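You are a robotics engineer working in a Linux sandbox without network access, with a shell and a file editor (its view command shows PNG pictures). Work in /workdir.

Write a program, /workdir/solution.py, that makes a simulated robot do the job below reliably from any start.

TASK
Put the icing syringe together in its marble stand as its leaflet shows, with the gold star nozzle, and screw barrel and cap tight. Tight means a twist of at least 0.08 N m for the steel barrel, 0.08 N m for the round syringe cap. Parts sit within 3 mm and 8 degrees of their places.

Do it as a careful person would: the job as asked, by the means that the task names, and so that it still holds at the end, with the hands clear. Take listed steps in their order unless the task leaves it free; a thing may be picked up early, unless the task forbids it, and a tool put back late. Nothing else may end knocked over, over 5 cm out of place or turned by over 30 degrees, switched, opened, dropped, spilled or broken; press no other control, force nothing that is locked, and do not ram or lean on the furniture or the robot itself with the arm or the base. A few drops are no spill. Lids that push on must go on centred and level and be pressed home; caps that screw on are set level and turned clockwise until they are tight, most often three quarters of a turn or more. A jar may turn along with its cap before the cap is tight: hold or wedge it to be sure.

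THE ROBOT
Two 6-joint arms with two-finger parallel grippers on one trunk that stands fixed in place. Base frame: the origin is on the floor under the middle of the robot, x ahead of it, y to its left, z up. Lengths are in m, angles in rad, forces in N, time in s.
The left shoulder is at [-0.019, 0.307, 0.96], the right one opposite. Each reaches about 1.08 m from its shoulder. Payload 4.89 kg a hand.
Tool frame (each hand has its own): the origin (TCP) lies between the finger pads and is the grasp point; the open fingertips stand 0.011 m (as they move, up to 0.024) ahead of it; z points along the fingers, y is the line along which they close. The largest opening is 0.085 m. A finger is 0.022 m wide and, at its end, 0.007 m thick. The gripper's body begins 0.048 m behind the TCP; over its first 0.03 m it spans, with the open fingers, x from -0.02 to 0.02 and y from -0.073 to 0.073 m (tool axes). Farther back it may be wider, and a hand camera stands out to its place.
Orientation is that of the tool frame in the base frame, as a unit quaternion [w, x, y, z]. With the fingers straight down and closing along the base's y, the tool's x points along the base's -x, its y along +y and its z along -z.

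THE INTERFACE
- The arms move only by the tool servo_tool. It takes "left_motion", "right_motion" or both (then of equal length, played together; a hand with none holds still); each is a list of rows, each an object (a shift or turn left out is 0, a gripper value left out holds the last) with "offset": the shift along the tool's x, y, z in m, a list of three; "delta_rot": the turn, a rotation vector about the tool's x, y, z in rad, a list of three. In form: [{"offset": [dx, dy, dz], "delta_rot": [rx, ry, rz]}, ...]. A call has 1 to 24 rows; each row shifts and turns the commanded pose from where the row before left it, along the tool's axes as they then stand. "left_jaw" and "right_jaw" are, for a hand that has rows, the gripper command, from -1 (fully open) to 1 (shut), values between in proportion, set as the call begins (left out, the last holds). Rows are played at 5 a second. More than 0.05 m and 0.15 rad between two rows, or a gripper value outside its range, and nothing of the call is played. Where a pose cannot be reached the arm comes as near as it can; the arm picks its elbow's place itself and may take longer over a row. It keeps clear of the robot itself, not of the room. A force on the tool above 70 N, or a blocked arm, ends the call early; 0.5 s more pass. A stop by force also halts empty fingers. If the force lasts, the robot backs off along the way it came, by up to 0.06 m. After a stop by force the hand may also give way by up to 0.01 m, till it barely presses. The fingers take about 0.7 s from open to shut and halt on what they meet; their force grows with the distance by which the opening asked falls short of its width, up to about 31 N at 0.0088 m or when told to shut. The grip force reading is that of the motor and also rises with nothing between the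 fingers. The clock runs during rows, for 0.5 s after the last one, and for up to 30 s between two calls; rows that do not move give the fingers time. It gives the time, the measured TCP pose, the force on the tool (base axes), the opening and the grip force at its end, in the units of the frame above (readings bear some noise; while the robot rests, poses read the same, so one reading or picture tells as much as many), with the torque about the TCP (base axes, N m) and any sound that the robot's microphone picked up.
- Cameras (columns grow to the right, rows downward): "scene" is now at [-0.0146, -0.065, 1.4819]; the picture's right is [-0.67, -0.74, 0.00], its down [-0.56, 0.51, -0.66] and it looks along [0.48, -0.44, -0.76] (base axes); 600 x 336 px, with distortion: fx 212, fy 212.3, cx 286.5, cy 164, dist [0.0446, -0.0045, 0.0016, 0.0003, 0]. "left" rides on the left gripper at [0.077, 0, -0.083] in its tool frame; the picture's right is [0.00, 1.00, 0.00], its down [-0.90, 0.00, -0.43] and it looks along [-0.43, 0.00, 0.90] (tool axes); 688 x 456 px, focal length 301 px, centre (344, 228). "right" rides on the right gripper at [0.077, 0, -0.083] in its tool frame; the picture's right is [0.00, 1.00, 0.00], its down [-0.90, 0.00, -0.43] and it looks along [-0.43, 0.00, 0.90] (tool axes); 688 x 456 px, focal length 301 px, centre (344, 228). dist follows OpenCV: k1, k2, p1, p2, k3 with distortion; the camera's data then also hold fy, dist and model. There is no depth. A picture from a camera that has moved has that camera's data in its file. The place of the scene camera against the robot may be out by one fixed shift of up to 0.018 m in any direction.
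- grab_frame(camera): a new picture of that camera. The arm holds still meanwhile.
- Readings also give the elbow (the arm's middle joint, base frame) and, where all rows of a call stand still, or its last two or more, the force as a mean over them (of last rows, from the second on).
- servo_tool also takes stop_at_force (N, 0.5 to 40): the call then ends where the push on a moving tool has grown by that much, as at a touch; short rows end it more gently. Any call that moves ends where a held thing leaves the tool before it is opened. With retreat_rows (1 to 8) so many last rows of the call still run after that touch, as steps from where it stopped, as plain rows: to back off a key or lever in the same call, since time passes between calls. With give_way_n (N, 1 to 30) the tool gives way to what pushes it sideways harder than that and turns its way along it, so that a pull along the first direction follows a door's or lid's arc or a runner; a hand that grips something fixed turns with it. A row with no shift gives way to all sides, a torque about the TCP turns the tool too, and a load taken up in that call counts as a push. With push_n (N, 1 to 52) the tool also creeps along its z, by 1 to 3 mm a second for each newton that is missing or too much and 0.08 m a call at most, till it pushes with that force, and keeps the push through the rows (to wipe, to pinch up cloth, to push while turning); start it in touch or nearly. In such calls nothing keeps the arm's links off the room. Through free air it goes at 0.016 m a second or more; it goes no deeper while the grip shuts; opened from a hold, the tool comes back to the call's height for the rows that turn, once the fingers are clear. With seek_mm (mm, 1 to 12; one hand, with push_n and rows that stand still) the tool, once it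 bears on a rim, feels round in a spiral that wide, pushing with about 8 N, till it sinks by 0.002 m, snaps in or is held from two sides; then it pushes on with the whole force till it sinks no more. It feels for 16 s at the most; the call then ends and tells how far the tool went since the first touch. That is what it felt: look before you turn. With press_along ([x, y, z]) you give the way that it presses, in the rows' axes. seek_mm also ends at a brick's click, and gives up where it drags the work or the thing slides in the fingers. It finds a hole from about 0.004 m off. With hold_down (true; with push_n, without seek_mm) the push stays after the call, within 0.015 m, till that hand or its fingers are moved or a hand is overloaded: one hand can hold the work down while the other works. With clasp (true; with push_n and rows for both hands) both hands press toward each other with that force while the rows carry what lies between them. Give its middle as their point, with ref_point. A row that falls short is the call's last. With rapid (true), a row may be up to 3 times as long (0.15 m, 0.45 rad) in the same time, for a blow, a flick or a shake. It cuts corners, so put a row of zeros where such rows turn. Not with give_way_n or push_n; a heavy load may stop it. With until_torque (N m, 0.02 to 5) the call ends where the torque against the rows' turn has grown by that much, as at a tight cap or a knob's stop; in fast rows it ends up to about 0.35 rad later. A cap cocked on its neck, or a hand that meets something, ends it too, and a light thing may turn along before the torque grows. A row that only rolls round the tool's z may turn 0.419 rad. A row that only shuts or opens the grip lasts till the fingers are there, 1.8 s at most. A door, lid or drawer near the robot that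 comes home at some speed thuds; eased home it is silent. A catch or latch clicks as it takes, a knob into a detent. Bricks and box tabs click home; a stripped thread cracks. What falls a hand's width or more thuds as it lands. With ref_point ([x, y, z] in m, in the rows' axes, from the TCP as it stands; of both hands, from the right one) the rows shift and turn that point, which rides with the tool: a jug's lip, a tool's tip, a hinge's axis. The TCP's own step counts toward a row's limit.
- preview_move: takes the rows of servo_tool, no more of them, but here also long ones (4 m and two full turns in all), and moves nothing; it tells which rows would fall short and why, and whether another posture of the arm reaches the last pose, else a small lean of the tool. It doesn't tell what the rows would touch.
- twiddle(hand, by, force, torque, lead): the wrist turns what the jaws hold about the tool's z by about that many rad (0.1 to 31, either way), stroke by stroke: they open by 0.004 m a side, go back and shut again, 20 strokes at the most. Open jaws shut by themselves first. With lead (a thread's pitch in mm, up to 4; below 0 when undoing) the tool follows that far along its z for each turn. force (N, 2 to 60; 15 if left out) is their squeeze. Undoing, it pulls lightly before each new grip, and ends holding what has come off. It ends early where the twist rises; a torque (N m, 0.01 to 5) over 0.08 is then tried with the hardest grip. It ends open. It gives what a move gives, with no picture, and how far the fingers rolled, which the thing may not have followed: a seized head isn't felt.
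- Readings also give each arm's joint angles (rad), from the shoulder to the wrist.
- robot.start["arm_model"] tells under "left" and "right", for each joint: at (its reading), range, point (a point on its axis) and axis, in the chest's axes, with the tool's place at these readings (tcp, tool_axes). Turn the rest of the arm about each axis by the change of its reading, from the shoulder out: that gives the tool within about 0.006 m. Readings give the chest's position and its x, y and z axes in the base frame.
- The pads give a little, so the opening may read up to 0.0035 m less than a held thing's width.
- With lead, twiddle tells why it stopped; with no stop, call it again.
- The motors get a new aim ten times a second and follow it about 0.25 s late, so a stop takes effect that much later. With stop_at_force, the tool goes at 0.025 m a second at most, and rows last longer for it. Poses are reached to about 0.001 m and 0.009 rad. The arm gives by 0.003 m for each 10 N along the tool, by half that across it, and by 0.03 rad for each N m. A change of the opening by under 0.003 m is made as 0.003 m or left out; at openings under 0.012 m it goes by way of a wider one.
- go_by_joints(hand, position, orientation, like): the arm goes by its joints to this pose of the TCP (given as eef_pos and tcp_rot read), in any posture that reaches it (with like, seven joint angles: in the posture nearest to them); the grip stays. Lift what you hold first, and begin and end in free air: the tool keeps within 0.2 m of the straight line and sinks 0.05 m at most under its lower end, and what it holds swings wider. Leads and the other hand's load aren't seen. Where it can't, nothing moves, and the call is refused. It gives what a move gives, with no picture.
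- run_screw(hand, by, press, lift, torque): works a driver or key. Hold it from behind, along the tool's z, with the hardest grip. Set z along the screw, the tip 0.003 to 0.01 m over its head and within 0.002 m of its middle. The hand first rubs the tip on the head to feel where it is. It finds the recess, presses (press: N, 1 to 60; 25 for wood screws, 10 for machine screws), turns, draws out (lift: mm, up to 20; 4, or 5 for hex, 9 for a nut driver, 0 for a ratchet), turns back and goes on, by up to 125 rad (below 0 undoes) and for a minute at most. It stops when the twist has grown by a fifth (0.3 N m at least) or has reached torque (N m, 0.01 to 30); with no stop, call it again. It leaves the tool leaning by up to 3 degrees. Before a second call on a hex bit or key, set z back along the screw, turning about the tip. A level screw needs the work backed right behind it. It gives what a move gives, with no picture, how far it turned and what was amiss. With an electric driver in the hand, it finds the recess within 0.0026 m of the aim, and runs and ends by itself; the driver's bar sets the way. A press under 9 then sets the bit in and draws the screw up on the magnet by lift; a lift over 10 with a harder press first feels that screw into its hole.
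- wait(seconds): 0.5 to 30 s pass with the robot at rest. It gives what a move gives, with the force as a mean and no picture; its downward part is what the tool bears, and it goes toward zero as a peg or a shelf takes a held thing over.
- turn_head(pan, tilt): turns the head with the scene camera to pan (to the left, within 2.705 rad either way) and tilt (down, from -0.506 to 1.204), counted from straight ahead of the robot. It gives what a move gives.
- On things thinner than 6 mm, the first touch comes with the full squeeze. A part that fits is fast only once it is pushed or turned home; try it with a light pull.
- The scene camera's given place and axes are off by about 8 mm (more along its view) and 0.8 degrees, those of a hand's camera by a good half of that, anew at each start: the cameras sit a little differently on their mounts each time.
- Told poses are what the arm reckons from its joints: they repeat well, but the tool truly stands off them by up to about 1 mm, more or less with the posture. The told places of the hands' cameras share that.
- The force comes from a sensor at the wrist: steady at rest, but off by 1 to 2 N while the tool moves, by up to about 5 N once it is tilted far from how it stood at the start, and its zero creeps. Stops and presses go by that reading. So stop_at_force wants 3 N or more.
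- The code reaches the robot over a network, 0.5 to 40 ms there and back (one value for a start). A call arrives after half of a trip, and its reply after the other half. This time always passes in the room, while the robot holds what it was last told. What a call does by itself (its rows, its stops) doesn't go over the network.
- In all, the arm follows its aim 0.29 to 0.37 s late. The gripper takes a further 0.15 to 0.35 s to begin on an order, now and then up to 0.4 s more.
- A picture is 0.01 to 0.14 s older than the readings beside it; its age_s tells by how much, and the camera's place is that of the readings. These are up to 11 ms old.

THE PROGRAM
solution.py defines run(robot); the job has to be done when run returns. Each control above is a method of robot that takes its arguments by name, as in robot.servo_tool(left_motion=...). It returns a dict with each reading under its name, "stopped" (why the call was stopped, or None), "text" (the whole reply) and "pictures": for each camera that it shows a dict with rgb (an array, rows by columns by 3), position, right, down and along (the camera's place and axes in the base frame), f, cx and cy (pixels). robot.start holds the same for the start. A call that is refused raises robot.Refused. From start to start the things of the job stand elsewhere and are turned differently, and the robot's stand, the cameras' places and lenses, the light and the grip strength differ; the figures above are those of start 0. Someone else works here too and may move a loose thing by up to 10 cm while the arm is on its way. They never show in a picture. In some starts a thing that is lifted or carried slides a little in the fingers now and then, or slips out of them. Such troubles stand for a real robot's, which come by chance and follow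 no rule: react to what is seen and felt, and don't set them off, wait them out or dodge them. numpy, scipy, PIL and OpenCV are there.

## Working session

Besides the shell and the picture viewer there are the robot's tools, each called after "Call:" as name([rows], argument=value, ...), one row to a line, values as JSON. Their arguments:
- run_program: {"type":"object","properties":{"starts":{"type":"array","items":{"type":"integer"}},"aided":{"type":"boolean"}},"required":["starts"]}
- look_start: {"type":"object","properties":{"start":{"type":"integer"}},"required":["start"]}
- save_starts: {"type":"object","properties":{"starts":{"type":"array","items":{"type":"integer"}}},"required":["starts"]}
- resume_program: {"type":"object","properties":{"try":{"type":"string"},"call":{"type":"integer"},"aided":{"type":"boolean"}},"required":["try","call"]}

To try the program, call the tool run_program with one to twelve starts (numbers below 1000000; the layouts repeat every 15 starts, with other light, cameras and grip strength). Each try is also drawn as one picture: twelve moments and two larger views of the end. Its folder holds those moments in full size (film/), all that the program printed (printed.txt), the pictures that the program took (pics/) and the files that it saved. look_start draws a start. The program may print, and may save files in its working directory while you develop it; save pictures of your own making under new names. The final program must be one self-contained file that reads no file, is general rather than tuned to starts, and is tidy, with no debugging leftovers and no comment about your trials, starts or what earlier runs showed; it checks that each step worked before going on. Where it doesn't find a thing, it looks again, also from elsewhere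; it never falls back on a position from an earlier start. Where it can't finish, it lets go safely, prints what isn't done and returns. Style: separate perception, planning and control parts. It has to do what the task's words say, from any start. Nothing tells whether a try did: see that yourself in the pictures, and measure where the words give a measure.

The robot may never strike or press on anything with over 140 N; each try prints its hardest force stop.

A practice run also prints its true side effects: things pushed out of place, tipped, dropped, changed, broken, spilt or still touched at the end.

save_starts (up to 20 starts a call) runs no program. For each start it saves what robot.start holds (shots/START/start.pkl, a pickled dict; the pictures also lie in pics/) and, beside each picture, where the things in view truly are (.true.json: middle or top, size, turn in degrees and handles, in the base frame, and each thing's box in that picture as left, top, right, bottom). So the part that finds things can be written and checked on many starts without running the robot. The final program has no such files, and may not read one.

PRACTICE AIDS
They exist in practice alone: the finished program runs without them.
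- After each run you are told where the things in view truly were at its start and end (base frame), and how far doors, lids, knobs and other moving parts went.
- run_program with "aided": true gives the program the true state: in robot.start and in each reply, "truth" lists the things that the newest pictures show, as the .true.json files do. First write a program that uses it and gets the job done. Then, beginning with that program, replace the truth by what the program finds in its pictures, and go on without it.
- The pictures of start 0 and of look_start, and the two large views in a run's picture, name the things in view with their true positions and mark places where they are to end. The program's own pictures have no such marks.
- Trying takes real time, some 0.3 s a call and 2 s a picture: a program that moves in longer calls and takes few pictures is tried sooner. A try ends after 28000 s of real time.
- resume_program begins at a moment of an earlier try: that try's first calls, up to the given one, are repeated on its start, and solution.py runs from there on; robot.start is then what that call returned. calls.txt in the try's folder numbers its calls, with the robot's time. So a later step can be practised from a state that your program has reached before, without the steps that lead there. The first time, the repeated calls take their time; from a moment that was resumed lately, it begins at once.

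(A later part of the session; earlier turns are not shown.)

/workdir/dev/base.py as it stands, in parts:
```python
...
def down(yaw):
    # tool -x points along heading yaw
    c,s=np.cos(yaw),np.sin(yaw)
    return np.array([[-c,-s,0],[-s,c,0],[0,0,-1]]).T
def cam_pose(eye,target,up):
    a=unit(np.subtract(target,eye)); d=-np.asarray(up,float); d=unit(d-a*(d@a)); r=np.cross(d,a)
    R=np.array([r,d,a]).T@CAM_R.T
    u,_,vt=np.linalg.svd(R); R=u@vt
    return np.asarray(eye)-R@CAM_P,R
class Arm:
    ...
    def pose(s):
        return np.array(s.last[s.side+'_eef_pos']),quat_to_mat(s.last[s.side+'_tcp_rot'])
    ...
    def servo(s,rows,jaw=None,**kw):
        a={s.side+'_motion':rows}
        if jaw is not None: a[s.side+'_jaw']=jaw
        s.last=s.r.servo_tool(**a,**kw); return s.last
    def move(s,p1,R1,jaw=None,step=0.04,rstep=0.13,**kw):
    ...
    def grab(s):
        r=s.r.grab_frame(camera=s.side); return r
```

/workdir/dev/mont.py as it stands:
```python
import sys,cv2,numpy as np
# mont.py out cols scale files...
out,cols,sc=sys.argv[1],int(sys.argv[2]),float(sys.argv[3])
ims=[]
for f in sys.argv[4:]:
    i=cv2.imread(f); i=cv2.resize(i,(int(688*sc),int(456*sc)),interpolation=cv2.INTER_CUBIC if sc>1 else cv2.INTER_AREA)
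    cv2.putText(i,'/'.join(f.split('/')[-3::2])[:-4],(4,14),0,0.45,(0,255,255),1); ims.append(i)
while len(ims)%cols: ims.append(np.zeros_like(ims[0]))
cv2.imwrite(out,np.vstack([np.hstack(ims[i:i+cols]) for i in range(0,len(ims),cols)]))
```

View /workdir/pics/m.jpg

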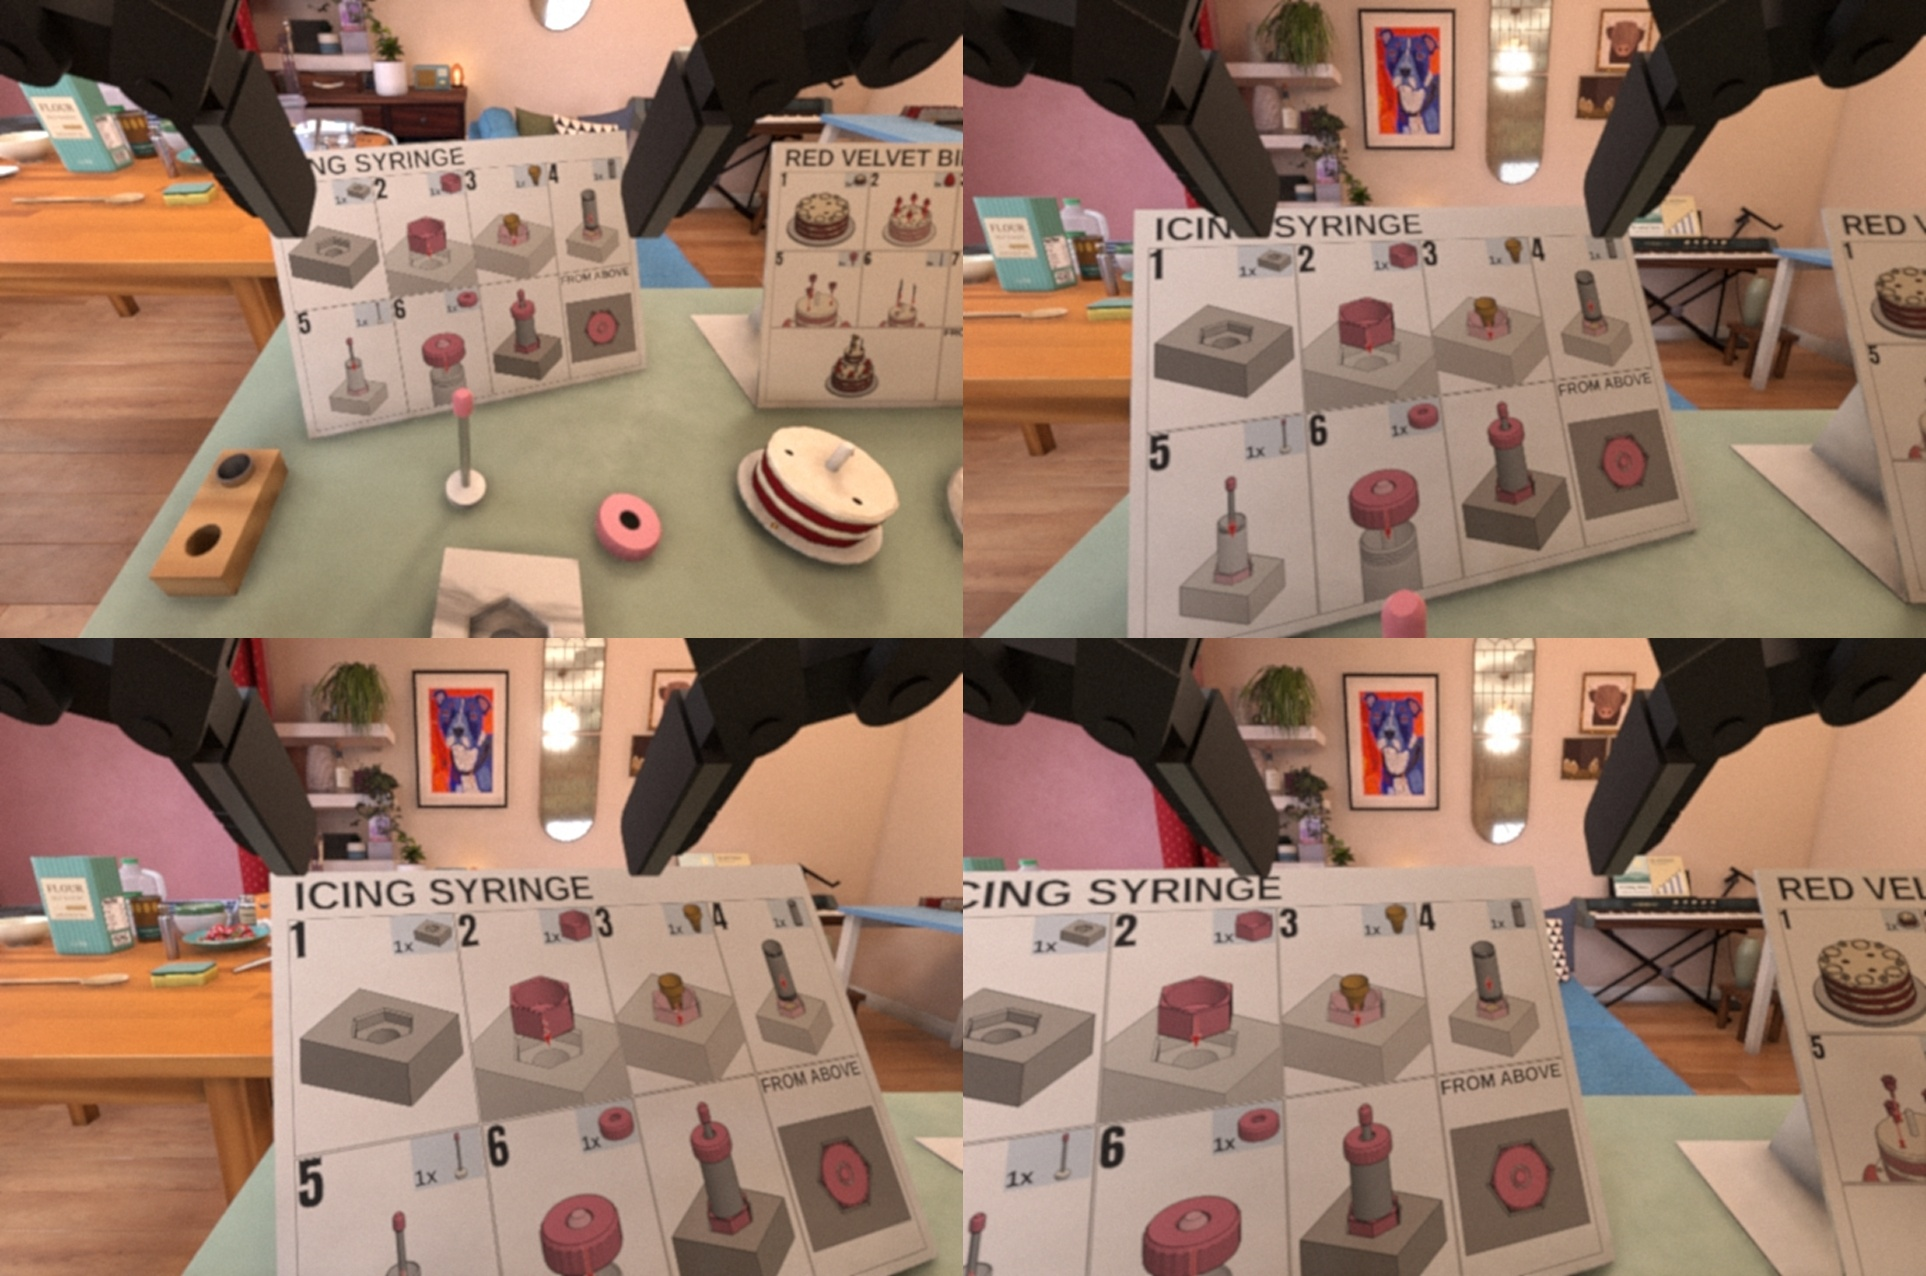

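View /workdir/pics/m2.jpg

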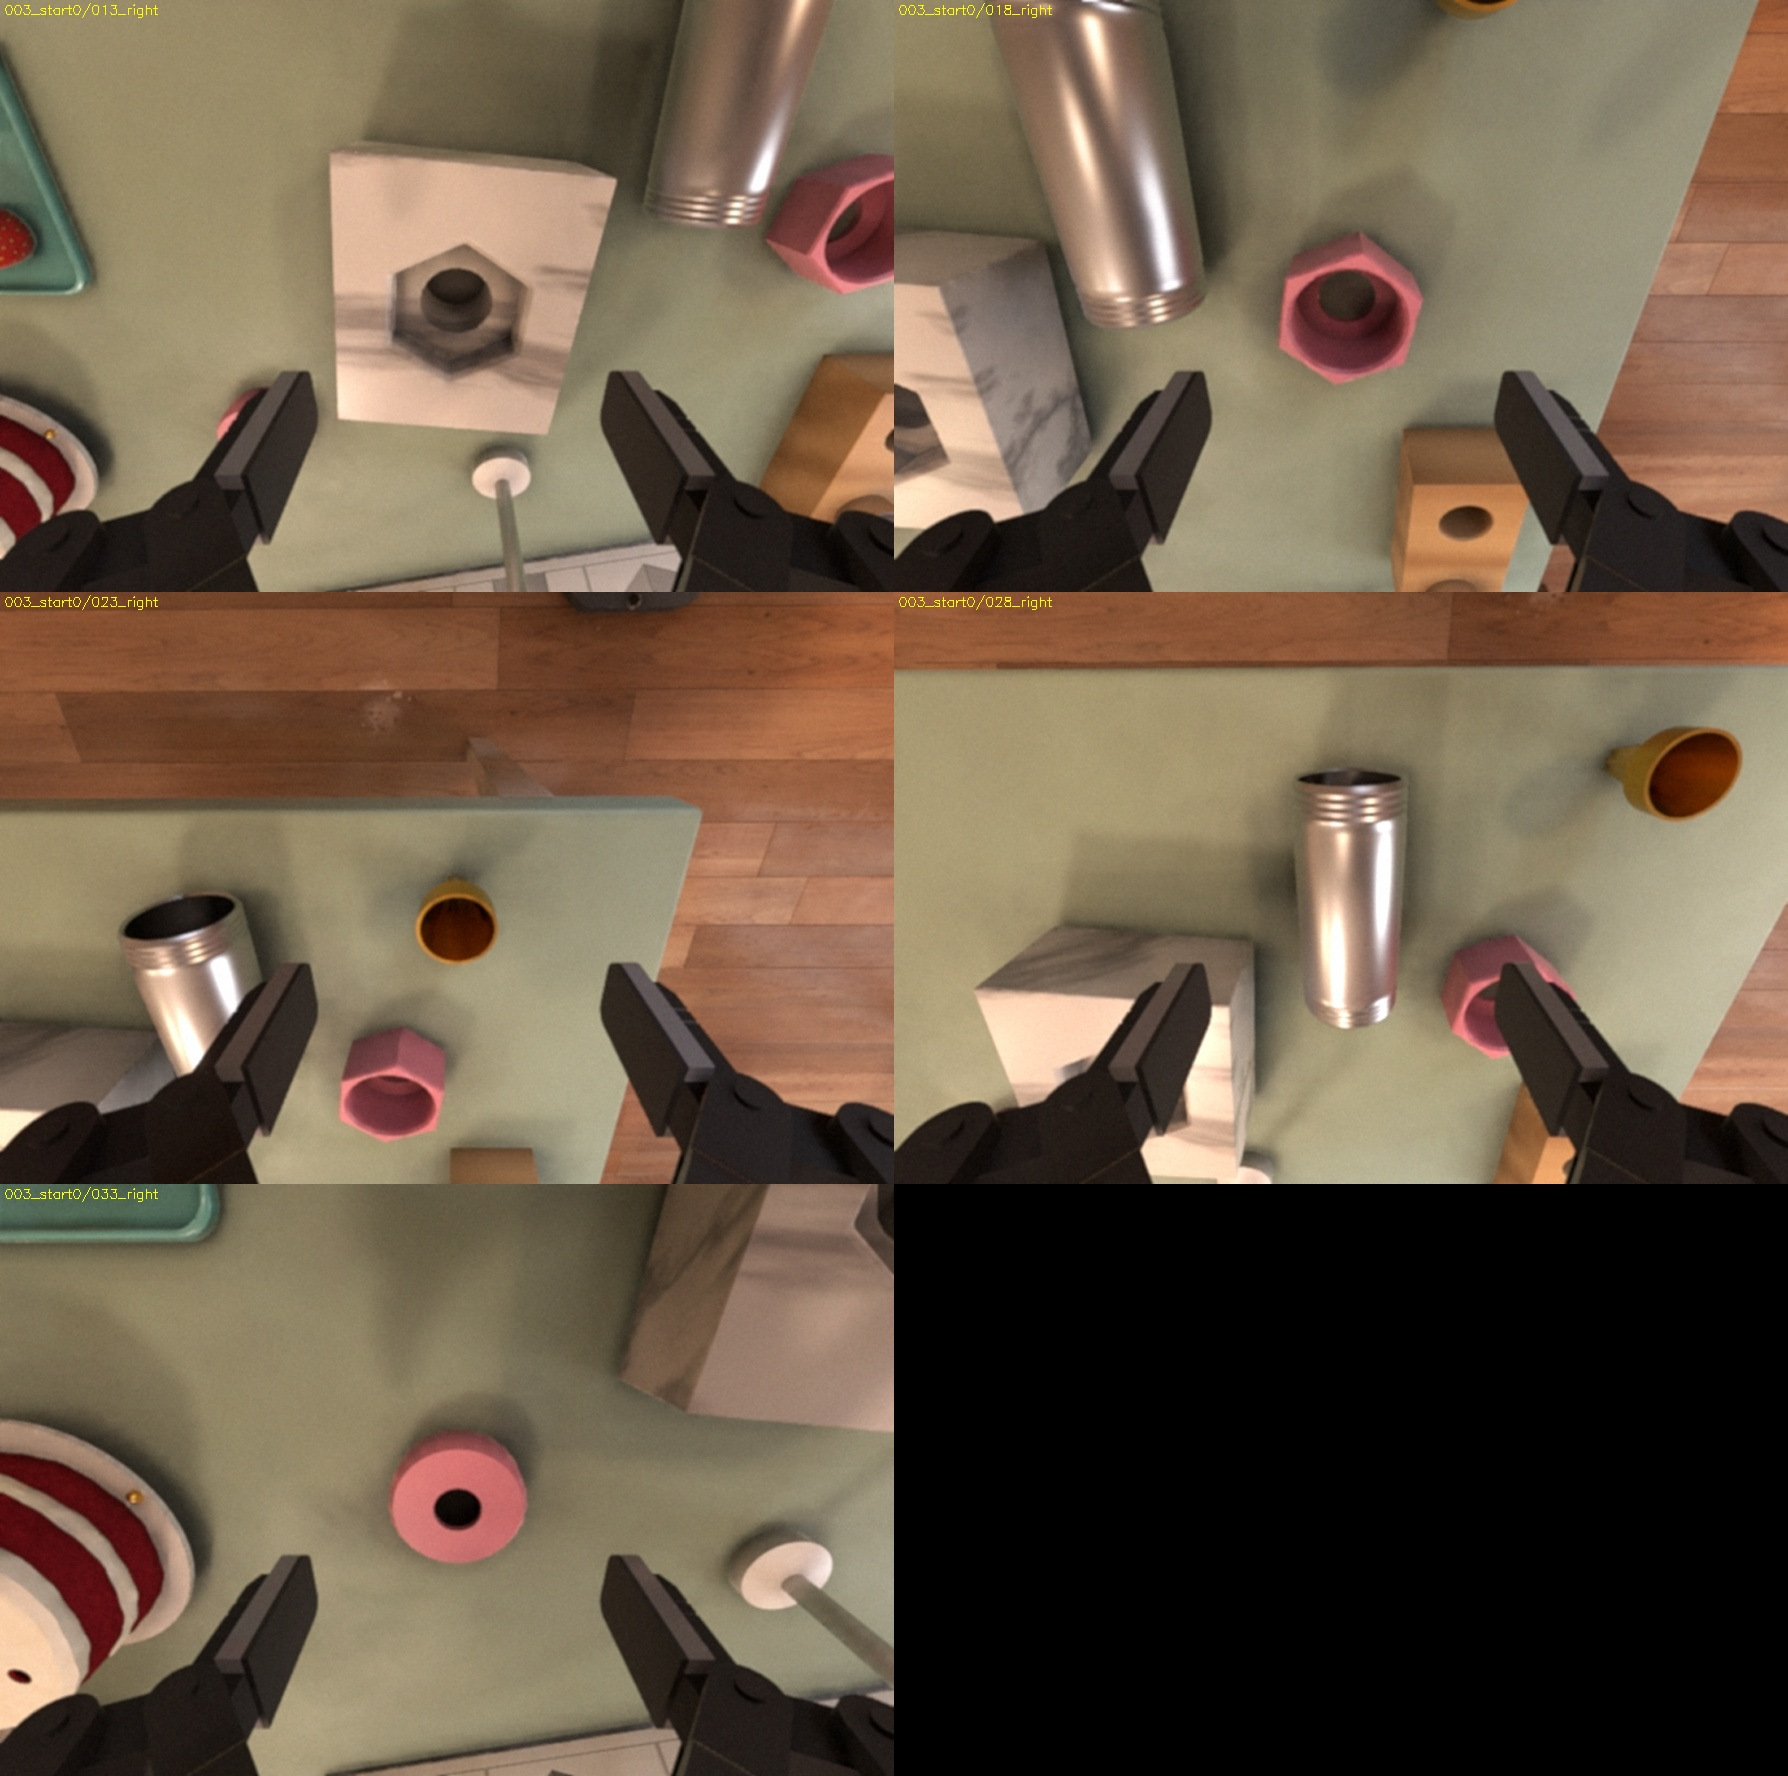

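```bash
cd /workdir
cat dev/base.py > solution.py; cat >> solution.py <<'EOF'
def run(robot):
    a=Arm(robot,'right'); l=Arm(robot,'left')
    log=[]
    def tilt(yaw,t):  # tilt fingers forward by t
        return down(yaw)@Rot.from_rotvec([0,-t,0]).as_matrix()
    # fingertip advance: touch the table
    a.move([0.46,-0.62,0.85],down(0))
    for jaw in (-1,-0.6,-0.25,0,0.3,0.6,1):
        a.move([0.46,-0.62,0.775],down(0),jaw=jaw)
        a.servo([{}]*3)
        r=a.move([0.46,-0.62,0.745],down(0),stop_at_force=4,step=0.002)
        print('TOUCH jaw',jaw,r['right_finger_gap'],r['right_eef_pos'],r['right_wrist_force'],r['stopped'])
    a.move([0.46,-0.62,0.95],down(0),jaw=-1)
    def view(t,d,yaw,tl):
        R=tilt(yaw,tl); a.move(np.array(t)-R[:,2]*d,R); g=a.grab(); log.append(g['pictures']['right'])
    for t,d,yaws,tls in (([0.509,-0.447,0.762],0.07,(0,-1.57,1.57),(0,)),([0.455,-0.335,0.76],0.05,(0.8,),(0,0.35,0.7)),([0.568,-0.368,0.76],0.07,(0,1.5,-1.5),(0,)),([0.597,-0.551,0.78],0.08,(0,1.5,-1.5),(0,)),([0.597,-0.551,0.78],0.08,(0,),(0.4,-0.3)),([0.737,-0.519,0.84],0.08,(0,-0.8),(0.6,))):
        for y in yaws:
            for tl in tls: view(t,d,y,tl)
        p,R=a.pose(); a.move([p[0],p[1],0.95],R)
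    a.move([0.5,-0.3,1.0],down(0))
    # look at the right gripper with the left camera
    p,R=cam_pose([0.5,0.0,1.06],[0.5,-0.3,1.04],[0,0,1]) 
    p,R=cam_pose([0.3,-0.08,1.10],[0.5,-0.3,1.04],[0,0,-1]) 
    l.last=a.last
    l.move(p,R)
    for y,j in ((-0.83,-1),(-0.83,0),(-0.83,1),(0.74,-1)):
        a.last=l.last=a.move([0.5,-0.3,1.0],down(y),jaw=j); a.servo([{}]*4); print(a.last['right_eef_pos'],a.last['right_tcp_rot'],a.last['right_finger_gap']); l.grab(); a.grab()
EOF
```

```text
(no output)
```

Call:
run_program(starts=[0])

```text
start 0: the program ran to its end; ended at 114 s after 80 calls; force stops 0; side effects: none; picture: runs/004_start0/film.png
truly, at the start (base frame, m): marble syringe stand middle [0.597, -0.551, 0.765], turned -5.0 degrees; six-sided collar middle [0.568, -0.368, 0.754], turned 111.0 degrees; star nozzle middle [0.455, -0.335, 0.759], turned 81.0 degrees; plunger middle [0.737, -0.519, 0.809], turned -121.0 degrees; steel barrel middle [0.509, -0.447, 0.762], turned -180.0 degrees; round syringe cap middle [0.699, -0.665, 0.749], turned -60.0 degrees
truly, at the end (base frame, m): marble syringe stand middle [0.597, -0.551, 0.765], turned -5.0 degrees; six-sided collar middle [0.568, -0.368, 0.754], turned 111.0 degrees; star nozzle middle [0.455, -0.335, 0.759], turned 81.0 degrees; plunger middle [0.737, -0.519, 0.809], turned -121.0 degrees; steel barrel middle [0.509, -0.447, 0.762], turned -180.0 degrees; round syringe cap middle [0.699, -0.665, 0.749], turned -60.0 degrees; nozzle block middle [0.705, -0.31, 0.758], turned -90.0 degrees; plain nozzle middle [0.735, -0.31, 0.767], turned -90.0 degrees
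95] err [0.3 0.3 0.5] [0.004 0.006 0.   ] t 39.4
move [ 0.509 -0.447  0.832] err [ 0.5 -0.1 -0.1] [-0.006  0.002  0.   ] t 41.2
move [ 0.509 -0.447  0.832] err [ 0.7  0.  -0. ] [-0.006 -0.    -0.002] t 44.5
move [ 0.509 -0.447  0.832] err [ 0.6  0.  -0. ] [-0.001  0.001  0.002] t 50.8
move [ 0.5096 -0.447   0.95  ] err [ 0.1  0.2 -0.2] [ 0.003 -0.     0.003] t 52.1
move [ 0.455 -0.335  0.81 ] err [-1.2 -0.1  0. ] [0.003 0.008 0.001] t 53.9
move [ 0.4431 -0.3473  0.807 ] err [ 0.8 -0.7  0.2] [-0.001 -0.006 -0.004] t 55.2
move [ 0.4326 -0.3581  0.7982] err [2.8 3.  2.3] [0.001 0.089 0.003] t 56.5
move [ 0.4354 -0.3551  0.95  ] err [-0.9 -0.5 -0.4] [-0.001 -0.003 -0.   ] t 57.9
move [ 0.568 -0.368  0.83 ] err [ 0.1 -0.2 -0.3] [ 0.004  0.004 -0.004] t 60.2
move [ 0.568 -0.368  0.83 ] err [-0.1 -0.3 -0.4] [-0.    -0.006  0.003] t 63.2
move [ 0.568 -0.368  0.83 ] err [ 0.1 -0.2 -0.5] [-0.003 -0.003  0.004] t 68.7
move [ 0.5681 -0.3682  0.95  ] err [ 0.1 -0.1  0. ] [-0.     0.    -0.001] t 70.2
move [ 0.597 -0.551  0.86 ] err [ 0.7 -0.3  0. ] [-0.006  0.002 -0.002] t 73.2
move [ 0.597 -0.551  0.86 ] err [-0.5  0.5 -0.2] [ 0.     0.003 -0.001] t 76.3
move [ 0.597 -0.551  0.86 ] err [-0.5  0.3  0.1] [ 0.    -0.003  0.006] t 81.8
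move [ 0.5965 -0.5507  0.95  ] err [-0.5  0.  -0.2] [-0.    -0.    -0.001] t 83.0
move [ 0.5658 -0.551   0.8537] err [0.5 0.7 0.6] [-0.002  0.001  0.002] t 86.1
move [ 0.6206 -0.551   0.8564] err [-0.2  0.1  0.1] [ 0.004 -0.005  0.001] t 87.9
move [ 0.6204 -0.5509  0.95  ] err [ 0.3 -0.7 -0.2] [-0.006 -0.    -0.003] t 89.2
move [ 0.6918 -0.519   0.906 ] err [ 0.5 -0.3  0.4] [ 0.003  0.001 -0.003] t 91.2
move [ 0.7055 -0.4866  0.906 ] err [-0.   0.3 -0.4] [-0.003 -0.001  0.001] t 93.5
move [ 0.7055 -0.4863  0.95  ] err [-0.3 -0.4  0.1] [-0.     0.002 -0.003] t 94.6
move [ 0.5 -0.3  1. ] err [0.2 0.8 0. ] [ 0.004 -0.002  0.006] t 96.8
move [ 0.3758 -0.1633  1.1115] err [-0.1  0.3 -0.4] [-0.    -0.003  0.005] t 99.5
move [ 0.5 -0.3  1. ] err [ 0.6  0.7 -0.1] [ 0.004  0.    -0.003] t 101.5
[0.5006, -0.2993, 1.0] [0.0, 0.401, 0.916, -0.001] 0.0848
move [ 0.5 -0.3  1. ] err [-0.1 -0.5 -0.4] [-0.004  0.011  0.002] t 104.5
[0.4999, -0.3004, 0.9996] [-0.004, 0.404, 0.915, 0.004] 0.0432
move [ 0.5 -0.3  1. ] err [-0.1 -0.5  0.3] [ 0.    -0.009  0.002] t 107.4
[0.5, -0.3005, 1.0003] [0.004, 0.404, 0.915, -0.002] 0.0
move [ 0.5 -0.3  1. ] err [ 0.1 -0.4  0.5] [-0.003 -0.003 -0.007] t 112.2
[0.5001, -0.3004, 1.0005] [0.001, -0.364, 0.931, 0.002] 0.0848
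```

```bash
cd /workdir; grep TOUCH runs/004_start0/printed.txt; ls runs/004_start0/pics/*.png | xargs -n1 basename | tr '\n' ' '; f=$(ls runs/004_start0/pics/*.png | tail -n +4); python3 dev/mont.py pics/m.jpg 4 0.7 $f
```

```text
TOUCH jaw -1 0.0851 [0.4603, -0.6204, 0.751] [0.3, 0.0, 0.8] stopped in row 15 (right hand): the force on the tool changed by as much as was asked; the commanded pose now lies on the row's line, as far along as the tool got
TOUCH jaw -0.6 0.0685 [0.4601, -0.6202, 0.7568] [0.3, 0.2, 0.7] stopped in row 11 (right hand): the force on the tool changed by as much as was asked; the commanded pose now lies on the row's line, as far along as the tool got
TOUCH jaw -0.25 0.0531 [0.4599, -0.6197, 0.7603] [0.2, 0.2, 1.0] stopped in row 10 (right hand): the force on the tool changed by as much as was asked; the commanded pose now lies on the row's line, as far along as the tool got
TOUCH jaw 0 0.0422 [0.46, -0.62, 0.7623] [0.1, 0.4, 1.2] stopped in row 9 (right hand): the force on the tool changed by as much as was asked; the commanded pose now lies on the row's line, as far along as the tool got
TOUCH jaw 0.3 0.0291 [0.4604, -0.6202, 0.7638] [0.0, -0.2, 0.7] stopped in row 8 (right hand): the force on the tool changed by as much as was asked; the commanded pose now lies on the row's line, as far along as the tool got
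TOUCH jaw 0.6 0.0173 [0.4597, -0.6192, 0.7644] [0.2, 0.4, 1.3] stopped in row 8 (right hand): the force on the tool changed by as much as was asked; the commanded pose now lies on the row's line, as far along as the tool got
TOUCH jaw 1 0.0 [0.4603, -0.6204, 0.764] [0.6, -0.1, 1.0] stopped in row 8 (right hand): the force on the tool changed by as much as was asked; the commanded pose now lies on the row's line, as far along as the tool got
000_left.png 000_right.png 000_scene.png 031_right.png 034_right.png 038_right.png 041_right.png 044_right.png 046_right.png 049_right.png 052_right.png 055_right.png 058_right.png 061_right.png 064_right.png 067_right.png 070_right.png 073_right.png 076_right.png 083_left.png 084_right.png 088_left.png 089_right.png 092_left.png 093_right.png 097_left.png 098_right.png 
```

View /workdir/pics/m.jpg

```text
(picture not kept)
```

```bash
cd /workdir; cat > dev/rect.py <<'EOF'
import cv2,json,numpy as np
def load(f):
    d=json.load(open(f.replace('.png','.json'))); d['rgb']=cv2.imread(f)[:,:,::-1].copy()
    for k in('position','right','down','along'): d[k]=np.array(d[k])
    return d
def proj(d,P):
    v=P-d['position']; z=v@d['along']
    return np.stack([d['cx']+d['f']*(v@d['right'])/z,d['cy']+d['f']*(v@d['down'])/z],-1)
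def rect(d,o,ex,ey,xr,yr,res,grid=0.01,gain=1.0):
    xs=np.arange(xr[0],xr[1],res); ys=np.arange(yr[0],yr[1],res)
    P=np.array(o)+xs[None,:,None]*np.array(ex)+ys[:,None,None]*np.array(ey)
    uv=proj(d,P).astype(np.float32)
    im=cv2.remap(d['rgb'][:,:,::-1].copy(),uv[...,0]-0.5,uv[...,1]-0.5,cv2.INTER_CUBIC)
    im=(255*(im/255.)**(1/gain)).astype(np.uint8)
    ov=im.copy()
    for g in np.arange(np.ceil(xr[0]/grid),xr[1]/grid):
        x=int(round((g*grid-xr[0])/res)); cv2.line(ov,(x,0),(x,im.shape[0]),(0,255,0) if g else (0,0,255),1); cv2.putText(im,'%d'%round(g*grid*1000),(x+1,10),0,0.33,(0,255,255),1)
    for g in np.arange(np.ceil(yr[0]/grid),yr[1]/grid):
        y=int(round((g*grid-yr[0])/res)); cv2.line(ov,(0,y),(im.shape[1],y),(0,255,0) if g else (0,0,255),1); cv2.putText(im,'%d'%round(g*grid*1000),(0,y-1),0,0.33,(0,255,255),1)
    return cv2.addWeighted(im,0.75,ov,0.25,0)
EOF
python3 - <<'EOF'
import sys; sys.path.insert(0,'dev')
from rect import *; from base import *
D='runs/004_start0/pics/'
ims=[]
for f,y,ax in(('083',-0.83,1),('088',-0.83,1),('092',-0.83,1),('097',0.74,0)):
    R=down(y); ims.append(rect(load(D+f+'_left.png'),[0.5,-0.3,1.0],R[:,ax],R[:,2],(-0.11,0.11),(-0.2,0.04),0.00047,0.02,1.8))
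top=np.hstack(ims)
ims=[]
e=np.array([np.sin(0.8),-np.cos(0.8),0])
ims.append(rect(load(D+'046_right.png'),[0.455,-0.335,0.74],e,[0,0,-1],(-0.03,0.03),(-0.06,0.01),0.000127,0.005,1.3))
ims.append(rect(load(D+'073_right.png'),[0.737,-0.519,0.74],[0,1,0],[0,0,-1],(-0.03,0.03),(-0.15,0.01),0.00029,0.01,1.3))
ims.append(rect(load(D+'070_right.png'),[0.597,-0.551,0.79],[np.cos(-.087),np.sin(-.087),0],[np.sin(-.087),-np.cos(-.087),0],(-0.07,0.07),(-0.06,0.06),0.00022,0.01,1.3))
ims.append(rect(load(D+'049_right.png'),[0.568,-0.368,0.768],[np.cos(1.937),np.sin(1.937),0],[np.sin(1.937),-np.cos(1.937),0],(-0.04,0.04),(-0.04,0.04),0.00015,0.005,1.3))
h=max(i.shape[0] for i in ims); bot=np.hstack([np.pad(i,((0,h-i.shape[0]),(0,0),(0,0))) for i in ims])
w=max(top.shape[1],bot.shape[1])
cv2.imwrite('pics/m.jpg',np.vstack([np.pad(i,((0,0),(0,w-i.shape[1]),(0,0))) for i in(top,bot)]))
EOF
```

```text
(no output)
```

View /workdir/pics/m.jpg

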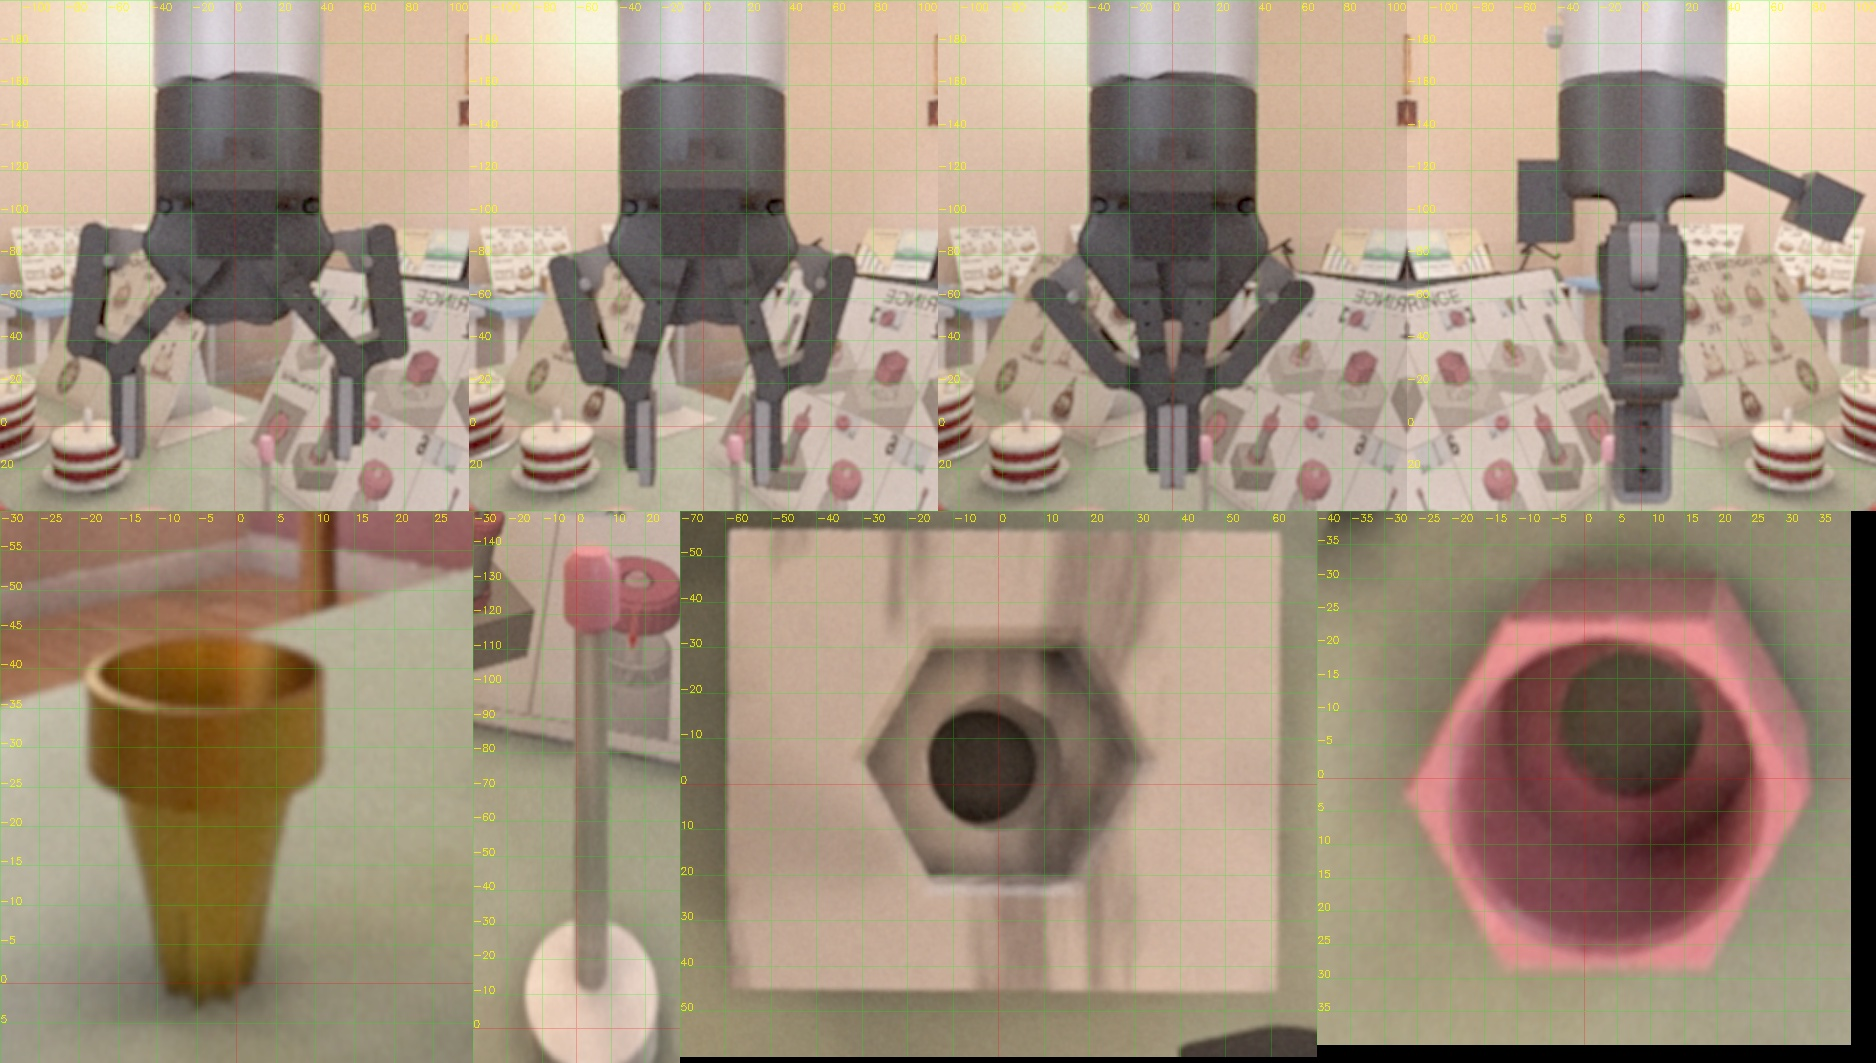

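```bash
cd /workdir
cat dev/base.py > solution.py; cat >> solution.py <<'EOF'
def J(g): return 1-g/0.0425
def tilt(yaw,t): return down(yaw)@Rot.from_rotvec([0,-t,0]).as_matrix()
def run(robot):
    a=Arm(robot,'right')
    def rep(tag,r):
        print(tag,r['time'],r['right_eef_pos'],'F',r['right_wrist_force'],'M',r['right_moment'],'gap',r['right_finger_gap'],r['right_grasp_force'],r['stopped'],{k:v for k,v in r.items() if k not in robot.start and 'joints allow' not in k})
    def see(*names):
        g=a.grab()
        for t in g['truth']:
            if any(n in t['name'] for n in names): print('   ',t)
    def grip(j): r=a.servo([{}]*5,jaw=j); rep('grip',r)
    d=np.radians
    S=[0.597,-0.551]
    # collar
    a.move([0.568,-0.368,0.85],down(d(-9)),jaw=J(0.068))
    a.move([0.568,-0.368,0.778],down(d(-9)),step=0.02); grip(1)
    a.move([0.568,-0.368,0.85],down(d(-9)),step=0.02)
    a.move(S+[0.85],down(d(-5))); see('collar')
    a.move(S+[0.834],down(d(-5)))
    r=a.move(S+[0.80],down(d(-5)),stop_at_force=6,step=0.003); rep('collar down',r); see('collar')
    grip(J(0.07)); a.move(S+[0.88],down(d(-5))); see('collar','stand')
    # nozzle
    a.move([0.455,-0.335,0.85],down(0),jaw=J(0.05))
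    a.move([0.455,-0.335,0.793],down(0),step=0.02); grip(1)
    a.move([0.455,-0.335,0.88],down(0),step=0.02); see('star')
    a.move(S+[0.88],down(0))
    a.move(S+[0.84],down(0))
    r=a.move(S+[0.80],down(0),stop_at_force=4,step=0.003); rep('nozzle down',r); see('star')
    p,R=a.pose(); a.move(p+[0,0,0.002],R)
    grip(J(0.04)); a.move(S+[0.88],down(0)); see('collar','star')
    # barrel
    B=np.array([0.509,-0.447,0.762])
    R=tilt(0,d(30)); 
    a.move(B-R[:,2]*0.1,R,jaw=J(0.062)); a.move(B-R[:,2]*0.012,R,step=0.02); grip(1)
    a.move(B-R[:,2]*0.012+[0,0,0.1],R); see('barrel')
    R2=tilt(0,d(-60)); B2=np.array([0.46,-0.55,0.74+0.0525])
    a.move(B2-R2[:,2]*0.012+[0,0,0.1],R2); see('barrel')
EOF
```

```text
(no output)
```

Call:
run_program(starts=[0], aided=true)

```text
start 0: the program ran to its end; ended at 44 s after 32 calls; force stops 0; side effects: syringe barrel is still touched; picture: runs/005_start0/film.png
truly, at the start (base frame, m): marble syringe stand middle [0.597, -0.551, 0.765], turned -5.0 degrees; six-sided collar middle [0.568, -0.368, 0.754], turned 111.0 degrees; star nozzle middle [0.455, -0.335, 0.759], turned 81.0 degrees; plunger middle [0.737, -0.519, 0.809], turned -121.0 degrees; steel barrel middle [0.509, -0.447, 0.762], turned -180.0 degrees; round syringe cap middle [0.699, -0.665, 0.749], turned -60.0 degrees
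truly, at the end (base frame, m): marble syringe stand middle [0.597, -0.551, 0.765], turned -5.0 degrees; six-sided collar middle [0.565, -0.502, 0.804], turned 111.0 degrees; star nozzle middle [0.459, -0.261, 0.751], turned 71.0 degrees; plunger middle [0.737, -0.519, 0.809], turned -121.0 degrees; steel barrel middle [0.461, -0.55, 0.891], turned 1.0 degrees; hulled strawberry middle [0.515, -0.771, 0.761], turned -90.0 degrees; hulled strawberry middle [0.515, -0.825, 0.761], turned -20.0 degrees; strawberry plate middle [0.545, -0.825, 0.744], turned -90.0 degrees; hulled strawberry middle [0.515, -0.879, 0.761], turned 50.0 degrees; nozzle block middle [0.705, -0.31, 0.758], turned -90.0 degrees; hulled strawberry middle [0.575, -0.879, 0.761], turned -100.0 degrees; plain nozzle middle [0.735, -0.31, 0.767], turned -90.0 degrees
 [0.459, -0.261, 0.751], 'size': [0.03, 0.03, 0.039], 'yaw': 71.0, 'tilt': 71, 'foot_top_z': [0.73, 0.773]}
move [ 0.597 -0.551  0.88 ] err [-1.  -0.6  0.3] [ 0.     0.    -0.002] t 25.0
move [ 0.597 -0.551  0.84 ] err [ 0.2 -0.1  0.4] [0.002 0.002 0.006] t 26.1
STOP stopped in row 14 (right hand): the force on the tool changed by as much as was asked; the commanded pose now lies on the row's line, as far along as the tool got
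move [ 0.597 -0.551  0.8  ] err [ 0.7 -0.2  3.8] [ 0.002  0.002 -0.002] t 29.6
nozzle down 29.6 [0.5977, -0.5512, 0.8038] F [-0.2, 0.3, 0.7] M [-0.03, -0.04, 0.02] gap 0.0 25.2 stopped in row 14 (right hand): the force on the tool changed by as much as was asked; the commanded pose now lies on the row's line, as far along as the tool got {'stopped in row 14 (right hand)': "the force on the tool changed by as much as was asked; the commanded pose now lies on the row's line, as far along as the tool got"}
    {'name': 'star nozzle', 'centre': [0.459, -0.261, 0.751], 'size': [0.03, 0.03, 0.039], 'yaw': 71.0, 'tilt': 71, 'foot_top_z': [0.73, 0.773]}
move [ 0.5977 -0.5512  0.8058] err [-0.2  0.1  0. ] [0. 0. 0.] t 30.5
grip 32.7 [0.5971, -0.551, 0.8069] F [-0.9, 0.2, 2.7] M [0.0, -0.01, 0.02] gap 0.0397 0.0 None {'left_mean force': [-0.07, -0.55, 0.06], 'right_mean force': [-0.73, 0.42, 2.19]}
move [ 0.597 -0.551  0.88 ] err [-0.5  0.2 -1.4] [ 0.002 -0.008 -0.002] t 33.8
    {'name': 'six-sided collar', 'centre': [0.597, -0.55, 0.861], 'size': [0.06, 0.052, 0.028], 'yaw': 114.0, 'tilt': 1, 'foot_top_z': [0.847, 0.876]}
    {'name': 'star nozzle', 'centre': [0.459, -0.261, 0.751], 'size': [0.03, 0.03, 0.039], 'yaw': 71.0, 'tilt': 71, 'foot_top_z': [0.73, 0.773]}
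move [ 0.459  -0.447   0.8486] err [0.6 1.1 1.2] [0.005 0.002 0.005] t 35.4
move [ 0.503  -0.447   0.7724] err [-0.2  0.1 -0.6] [-0.006  0.002  0.002] t 37.0
grip 39.1 [0.5027, -0.4469, 0.7718] F [2.1, -2.0, 1.8] M [0.22, 0.25, 0.09] gap 0.0442 30.1 None {'left_mean force': [0.25, -0.13, 0.11], 'right_mean force': [2.06, -1.9, 0.35]}
move [ 0.503  -0.447   0.8724] err [-0.3  0.1  0.6] [ 0.003 -0.002 -0.005] t 40.3
    {'name': 'steel barrel', 'centre': [0.509, -0.447, 0.863], 'size': [0.044, 0.044, 0.105], 'yaw': 100.0, 'tilt': 90, 'foot_top_z': [0.84, 0.886]}
move [ 0.4704 -0.55    0.8985] err [0.1 0.  0. ] [-0.002  0.002 -0.001] t 43.6
    {'name': 'steel barrel', 'centre': [0.461, -0.55, 0.891], 'size': [0.044, 0.044, 0.105], 'yaw': 1.0, 'tilt': 0, 'foot_top_z': [0.839, 0.944]}
```

```bash
cd /workdir; head -30 runs/005_start0/printed.txt | cut -c1-260
```

```text
move [ 0.568 -0.368  0.85 ] err [-0.3  0.4 -0.5] [ 0.004  0.004 -0.003] t 2.5
move [ 0.568 -0.368  0.778] err [ 0.4 -0.5  0.6] [-0.004 -0.004  0.007] t 3.9
grip 5.9 [0.5684, -0.3686, 0.7787] F [0.2, 0.1, 0.8] M [-0.03, 0.04, 0.0] gap 0.0518 30.6 None {'left_mean force': [-0.4, -0.63, -0.43], 'right_mean force': [0.18, 0.33, 0.81]}
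move [ 0.568 -0.368  0.85 ] err [-0.1  0.6  0.1] [ 0.002 -0.002 -0.001] t 7.4
move [ 0.597 -0.551  0.85 ] err [ 0.8 -0.8 -0.6] [-0.002  0.    -0.001] t 9.0
    {'name': 'six-sided collar', 'centre': [0.597, -0.552, 0.824], 'size': [0.06, 0.052, 0.028], 'yaw': 115.0, 'tilt': 0, 'foot_top_z': [0.81, 0.839]}
move [ 0.597 -0.551  0.834] err [-0.2  1.1 -0.3] [ 0.     0.    -0.003] t 9.9
STOP stopped in row 9 (right hand): the force on the tool changed by as much as was asked; the commanded pose now lies on the row's line, as far along as the tool got
move [ 0.597 -0.551  0.8  ] err [ 0.3  0.2 14.8] [ 0.     0.    -0.003] t 12.3
collar down 12.3 [0.5973, -0.5508, 0.8148] F [-0.1, 0.4, 1.1] M [-0.05, -0.07, 0.0] gap 0.0518 30.9 stopped in row 9 (right hand): the force on the tool changed by as much as was asked; the commanded pose now lies on the row's line, as far along as the tool go
    {'name': 'six-sided collar', 'centre': [0.597, -0.551, 0.79], 'size': [0.06, 0.052, 0.028], 'yaw': 115.0, 'tilt': 0, 'foot_top_z': [0.776, 0.804]}
grip 14.6 [0.5973, -0.5508, 0.8149] F [-0.5, 0.6, 0.9] M [-0.08, -0.07, 0.01] gap 0.0704 0.1 None {'left_mean force': [0.24, -0.69, 0.25], 'right_mean force': [-0.42, 0.38, 0.87]}
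move [ 0.597 -0.551  0.88 ] err [-0.6 -0.4  0.3] [-0.    -0.002 -0.001] t 15.6
    {'name': 'marble syringe stand', 'centre': [0.597, -0.551, 0.765], 'size': [0.12, 0.1, 0.05], 'yaw': -5.0, 'tilt': 0, 'foot_top_z': [0.74, 0.79]}
    {'name': 'six-sided collar', 'centre': [0.597, -0.551, 0.79], 'size': [0.06, 0.052, 0.028], 'yaw': 115.0, 'tilt': 0, 'foot_top_z': [0.776, 0.804]}
move [ 0.455 -0.335  0.85 ] err [ 1.   0.6 -0.2] [0.008 0.002 0.006] t 17.7
move [ 0.455 -0.335  0.793] err [0.  1.  0.6] [-0.006  0.004 -0.002] t 18.9
grip 21.3 [0.4549, -0.3341, 0.7938] F [-0.2, 0.1, 0.5] M [-0.02, -0.02, 0.0] gap 0.0 25.2 None {'left_mean force': [-0.14, -0.19, -0.55], 'right_mean force': [-0.06, -0.1, 0.56]}
move [ 0.455 -0.335  0.88 ] err [ 0.1 -0.6 -0.3] [-0.006 -0.004 -0.002] t 23.0
    {'name': 'star nozzle', 'centre': [0.459, -0.261, 0.751], 'size': [0.03, 0.03, 0.039], 'yaw': 71.0, 'tilt': 71, 'foot_top_z': [0.73, 0.773]}
move [ 0.597 -0.551  0.88 ] err [-1.  -0.6  0.3] [ 0.     0.    -0.002] t 25.0
move [ 0.597 -0.551  0.84 ] err [ 0.2 -0.1  0.4] [0.002 0.002 0.006] t 26.1
STOP stopped in row 14 (right hand): the force on the tool changed by as much as was asked; the commanded pose now lies on the row's line, as far along as the tool got
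move [ 0.597 -0.551  0.8  ] err [ 0.7 -0.2  3.8] [ 0.002  0.002 -0.002] t 29.6
nozzle down 29.6 [0.5977, -0.5512, 0.8038] F [-0.2, 0.3, 0.7] M [-0.03, -0.04, 0.02] gap 0.0 25.2 stopped in row 14 (right hand): the force on the tool changed by as much as was asked; the commanded pose now lies on the row's line, as far along as the tool got
    {'name': 'star nozzle', 'centre': [0.459, -0.261, 0.751], 'size': [0.03, 0.03, 0.039], 'yaw': 71.0, 'tilt': 71, 'foot_top_z': [0.73, 0.773]}
move [ 0.5977 -0.5512  0.8058] err [-0.2  0.1  0. ] [0. 0. 0.] t 30.5
grip 32.7 [0.5971, -0.551, 0.8069] F [-0.9, 0.2, 2.7] M [0.0, -0.01, 0.02] gap 0.0397 0.0 None {'left_mean force': [-0.07, -0.55, 0.06], 'right_mean force': [-0.73, 0.42, 2.19]}
move [ 0.597 -0.551  0.88 ] err [-0.5  0.2 -1.4] [ 0.002 -0.008 -0.002] t 33.8
    {'name': 'six-sided collar', 'centre': [0.597, -0.55, 0.861], 'size': [0.06, 0.052, 0.028], 'yaw': 114.0, 'tilt': 1, 'foot_top_z': [0.847, 0.876]}
```

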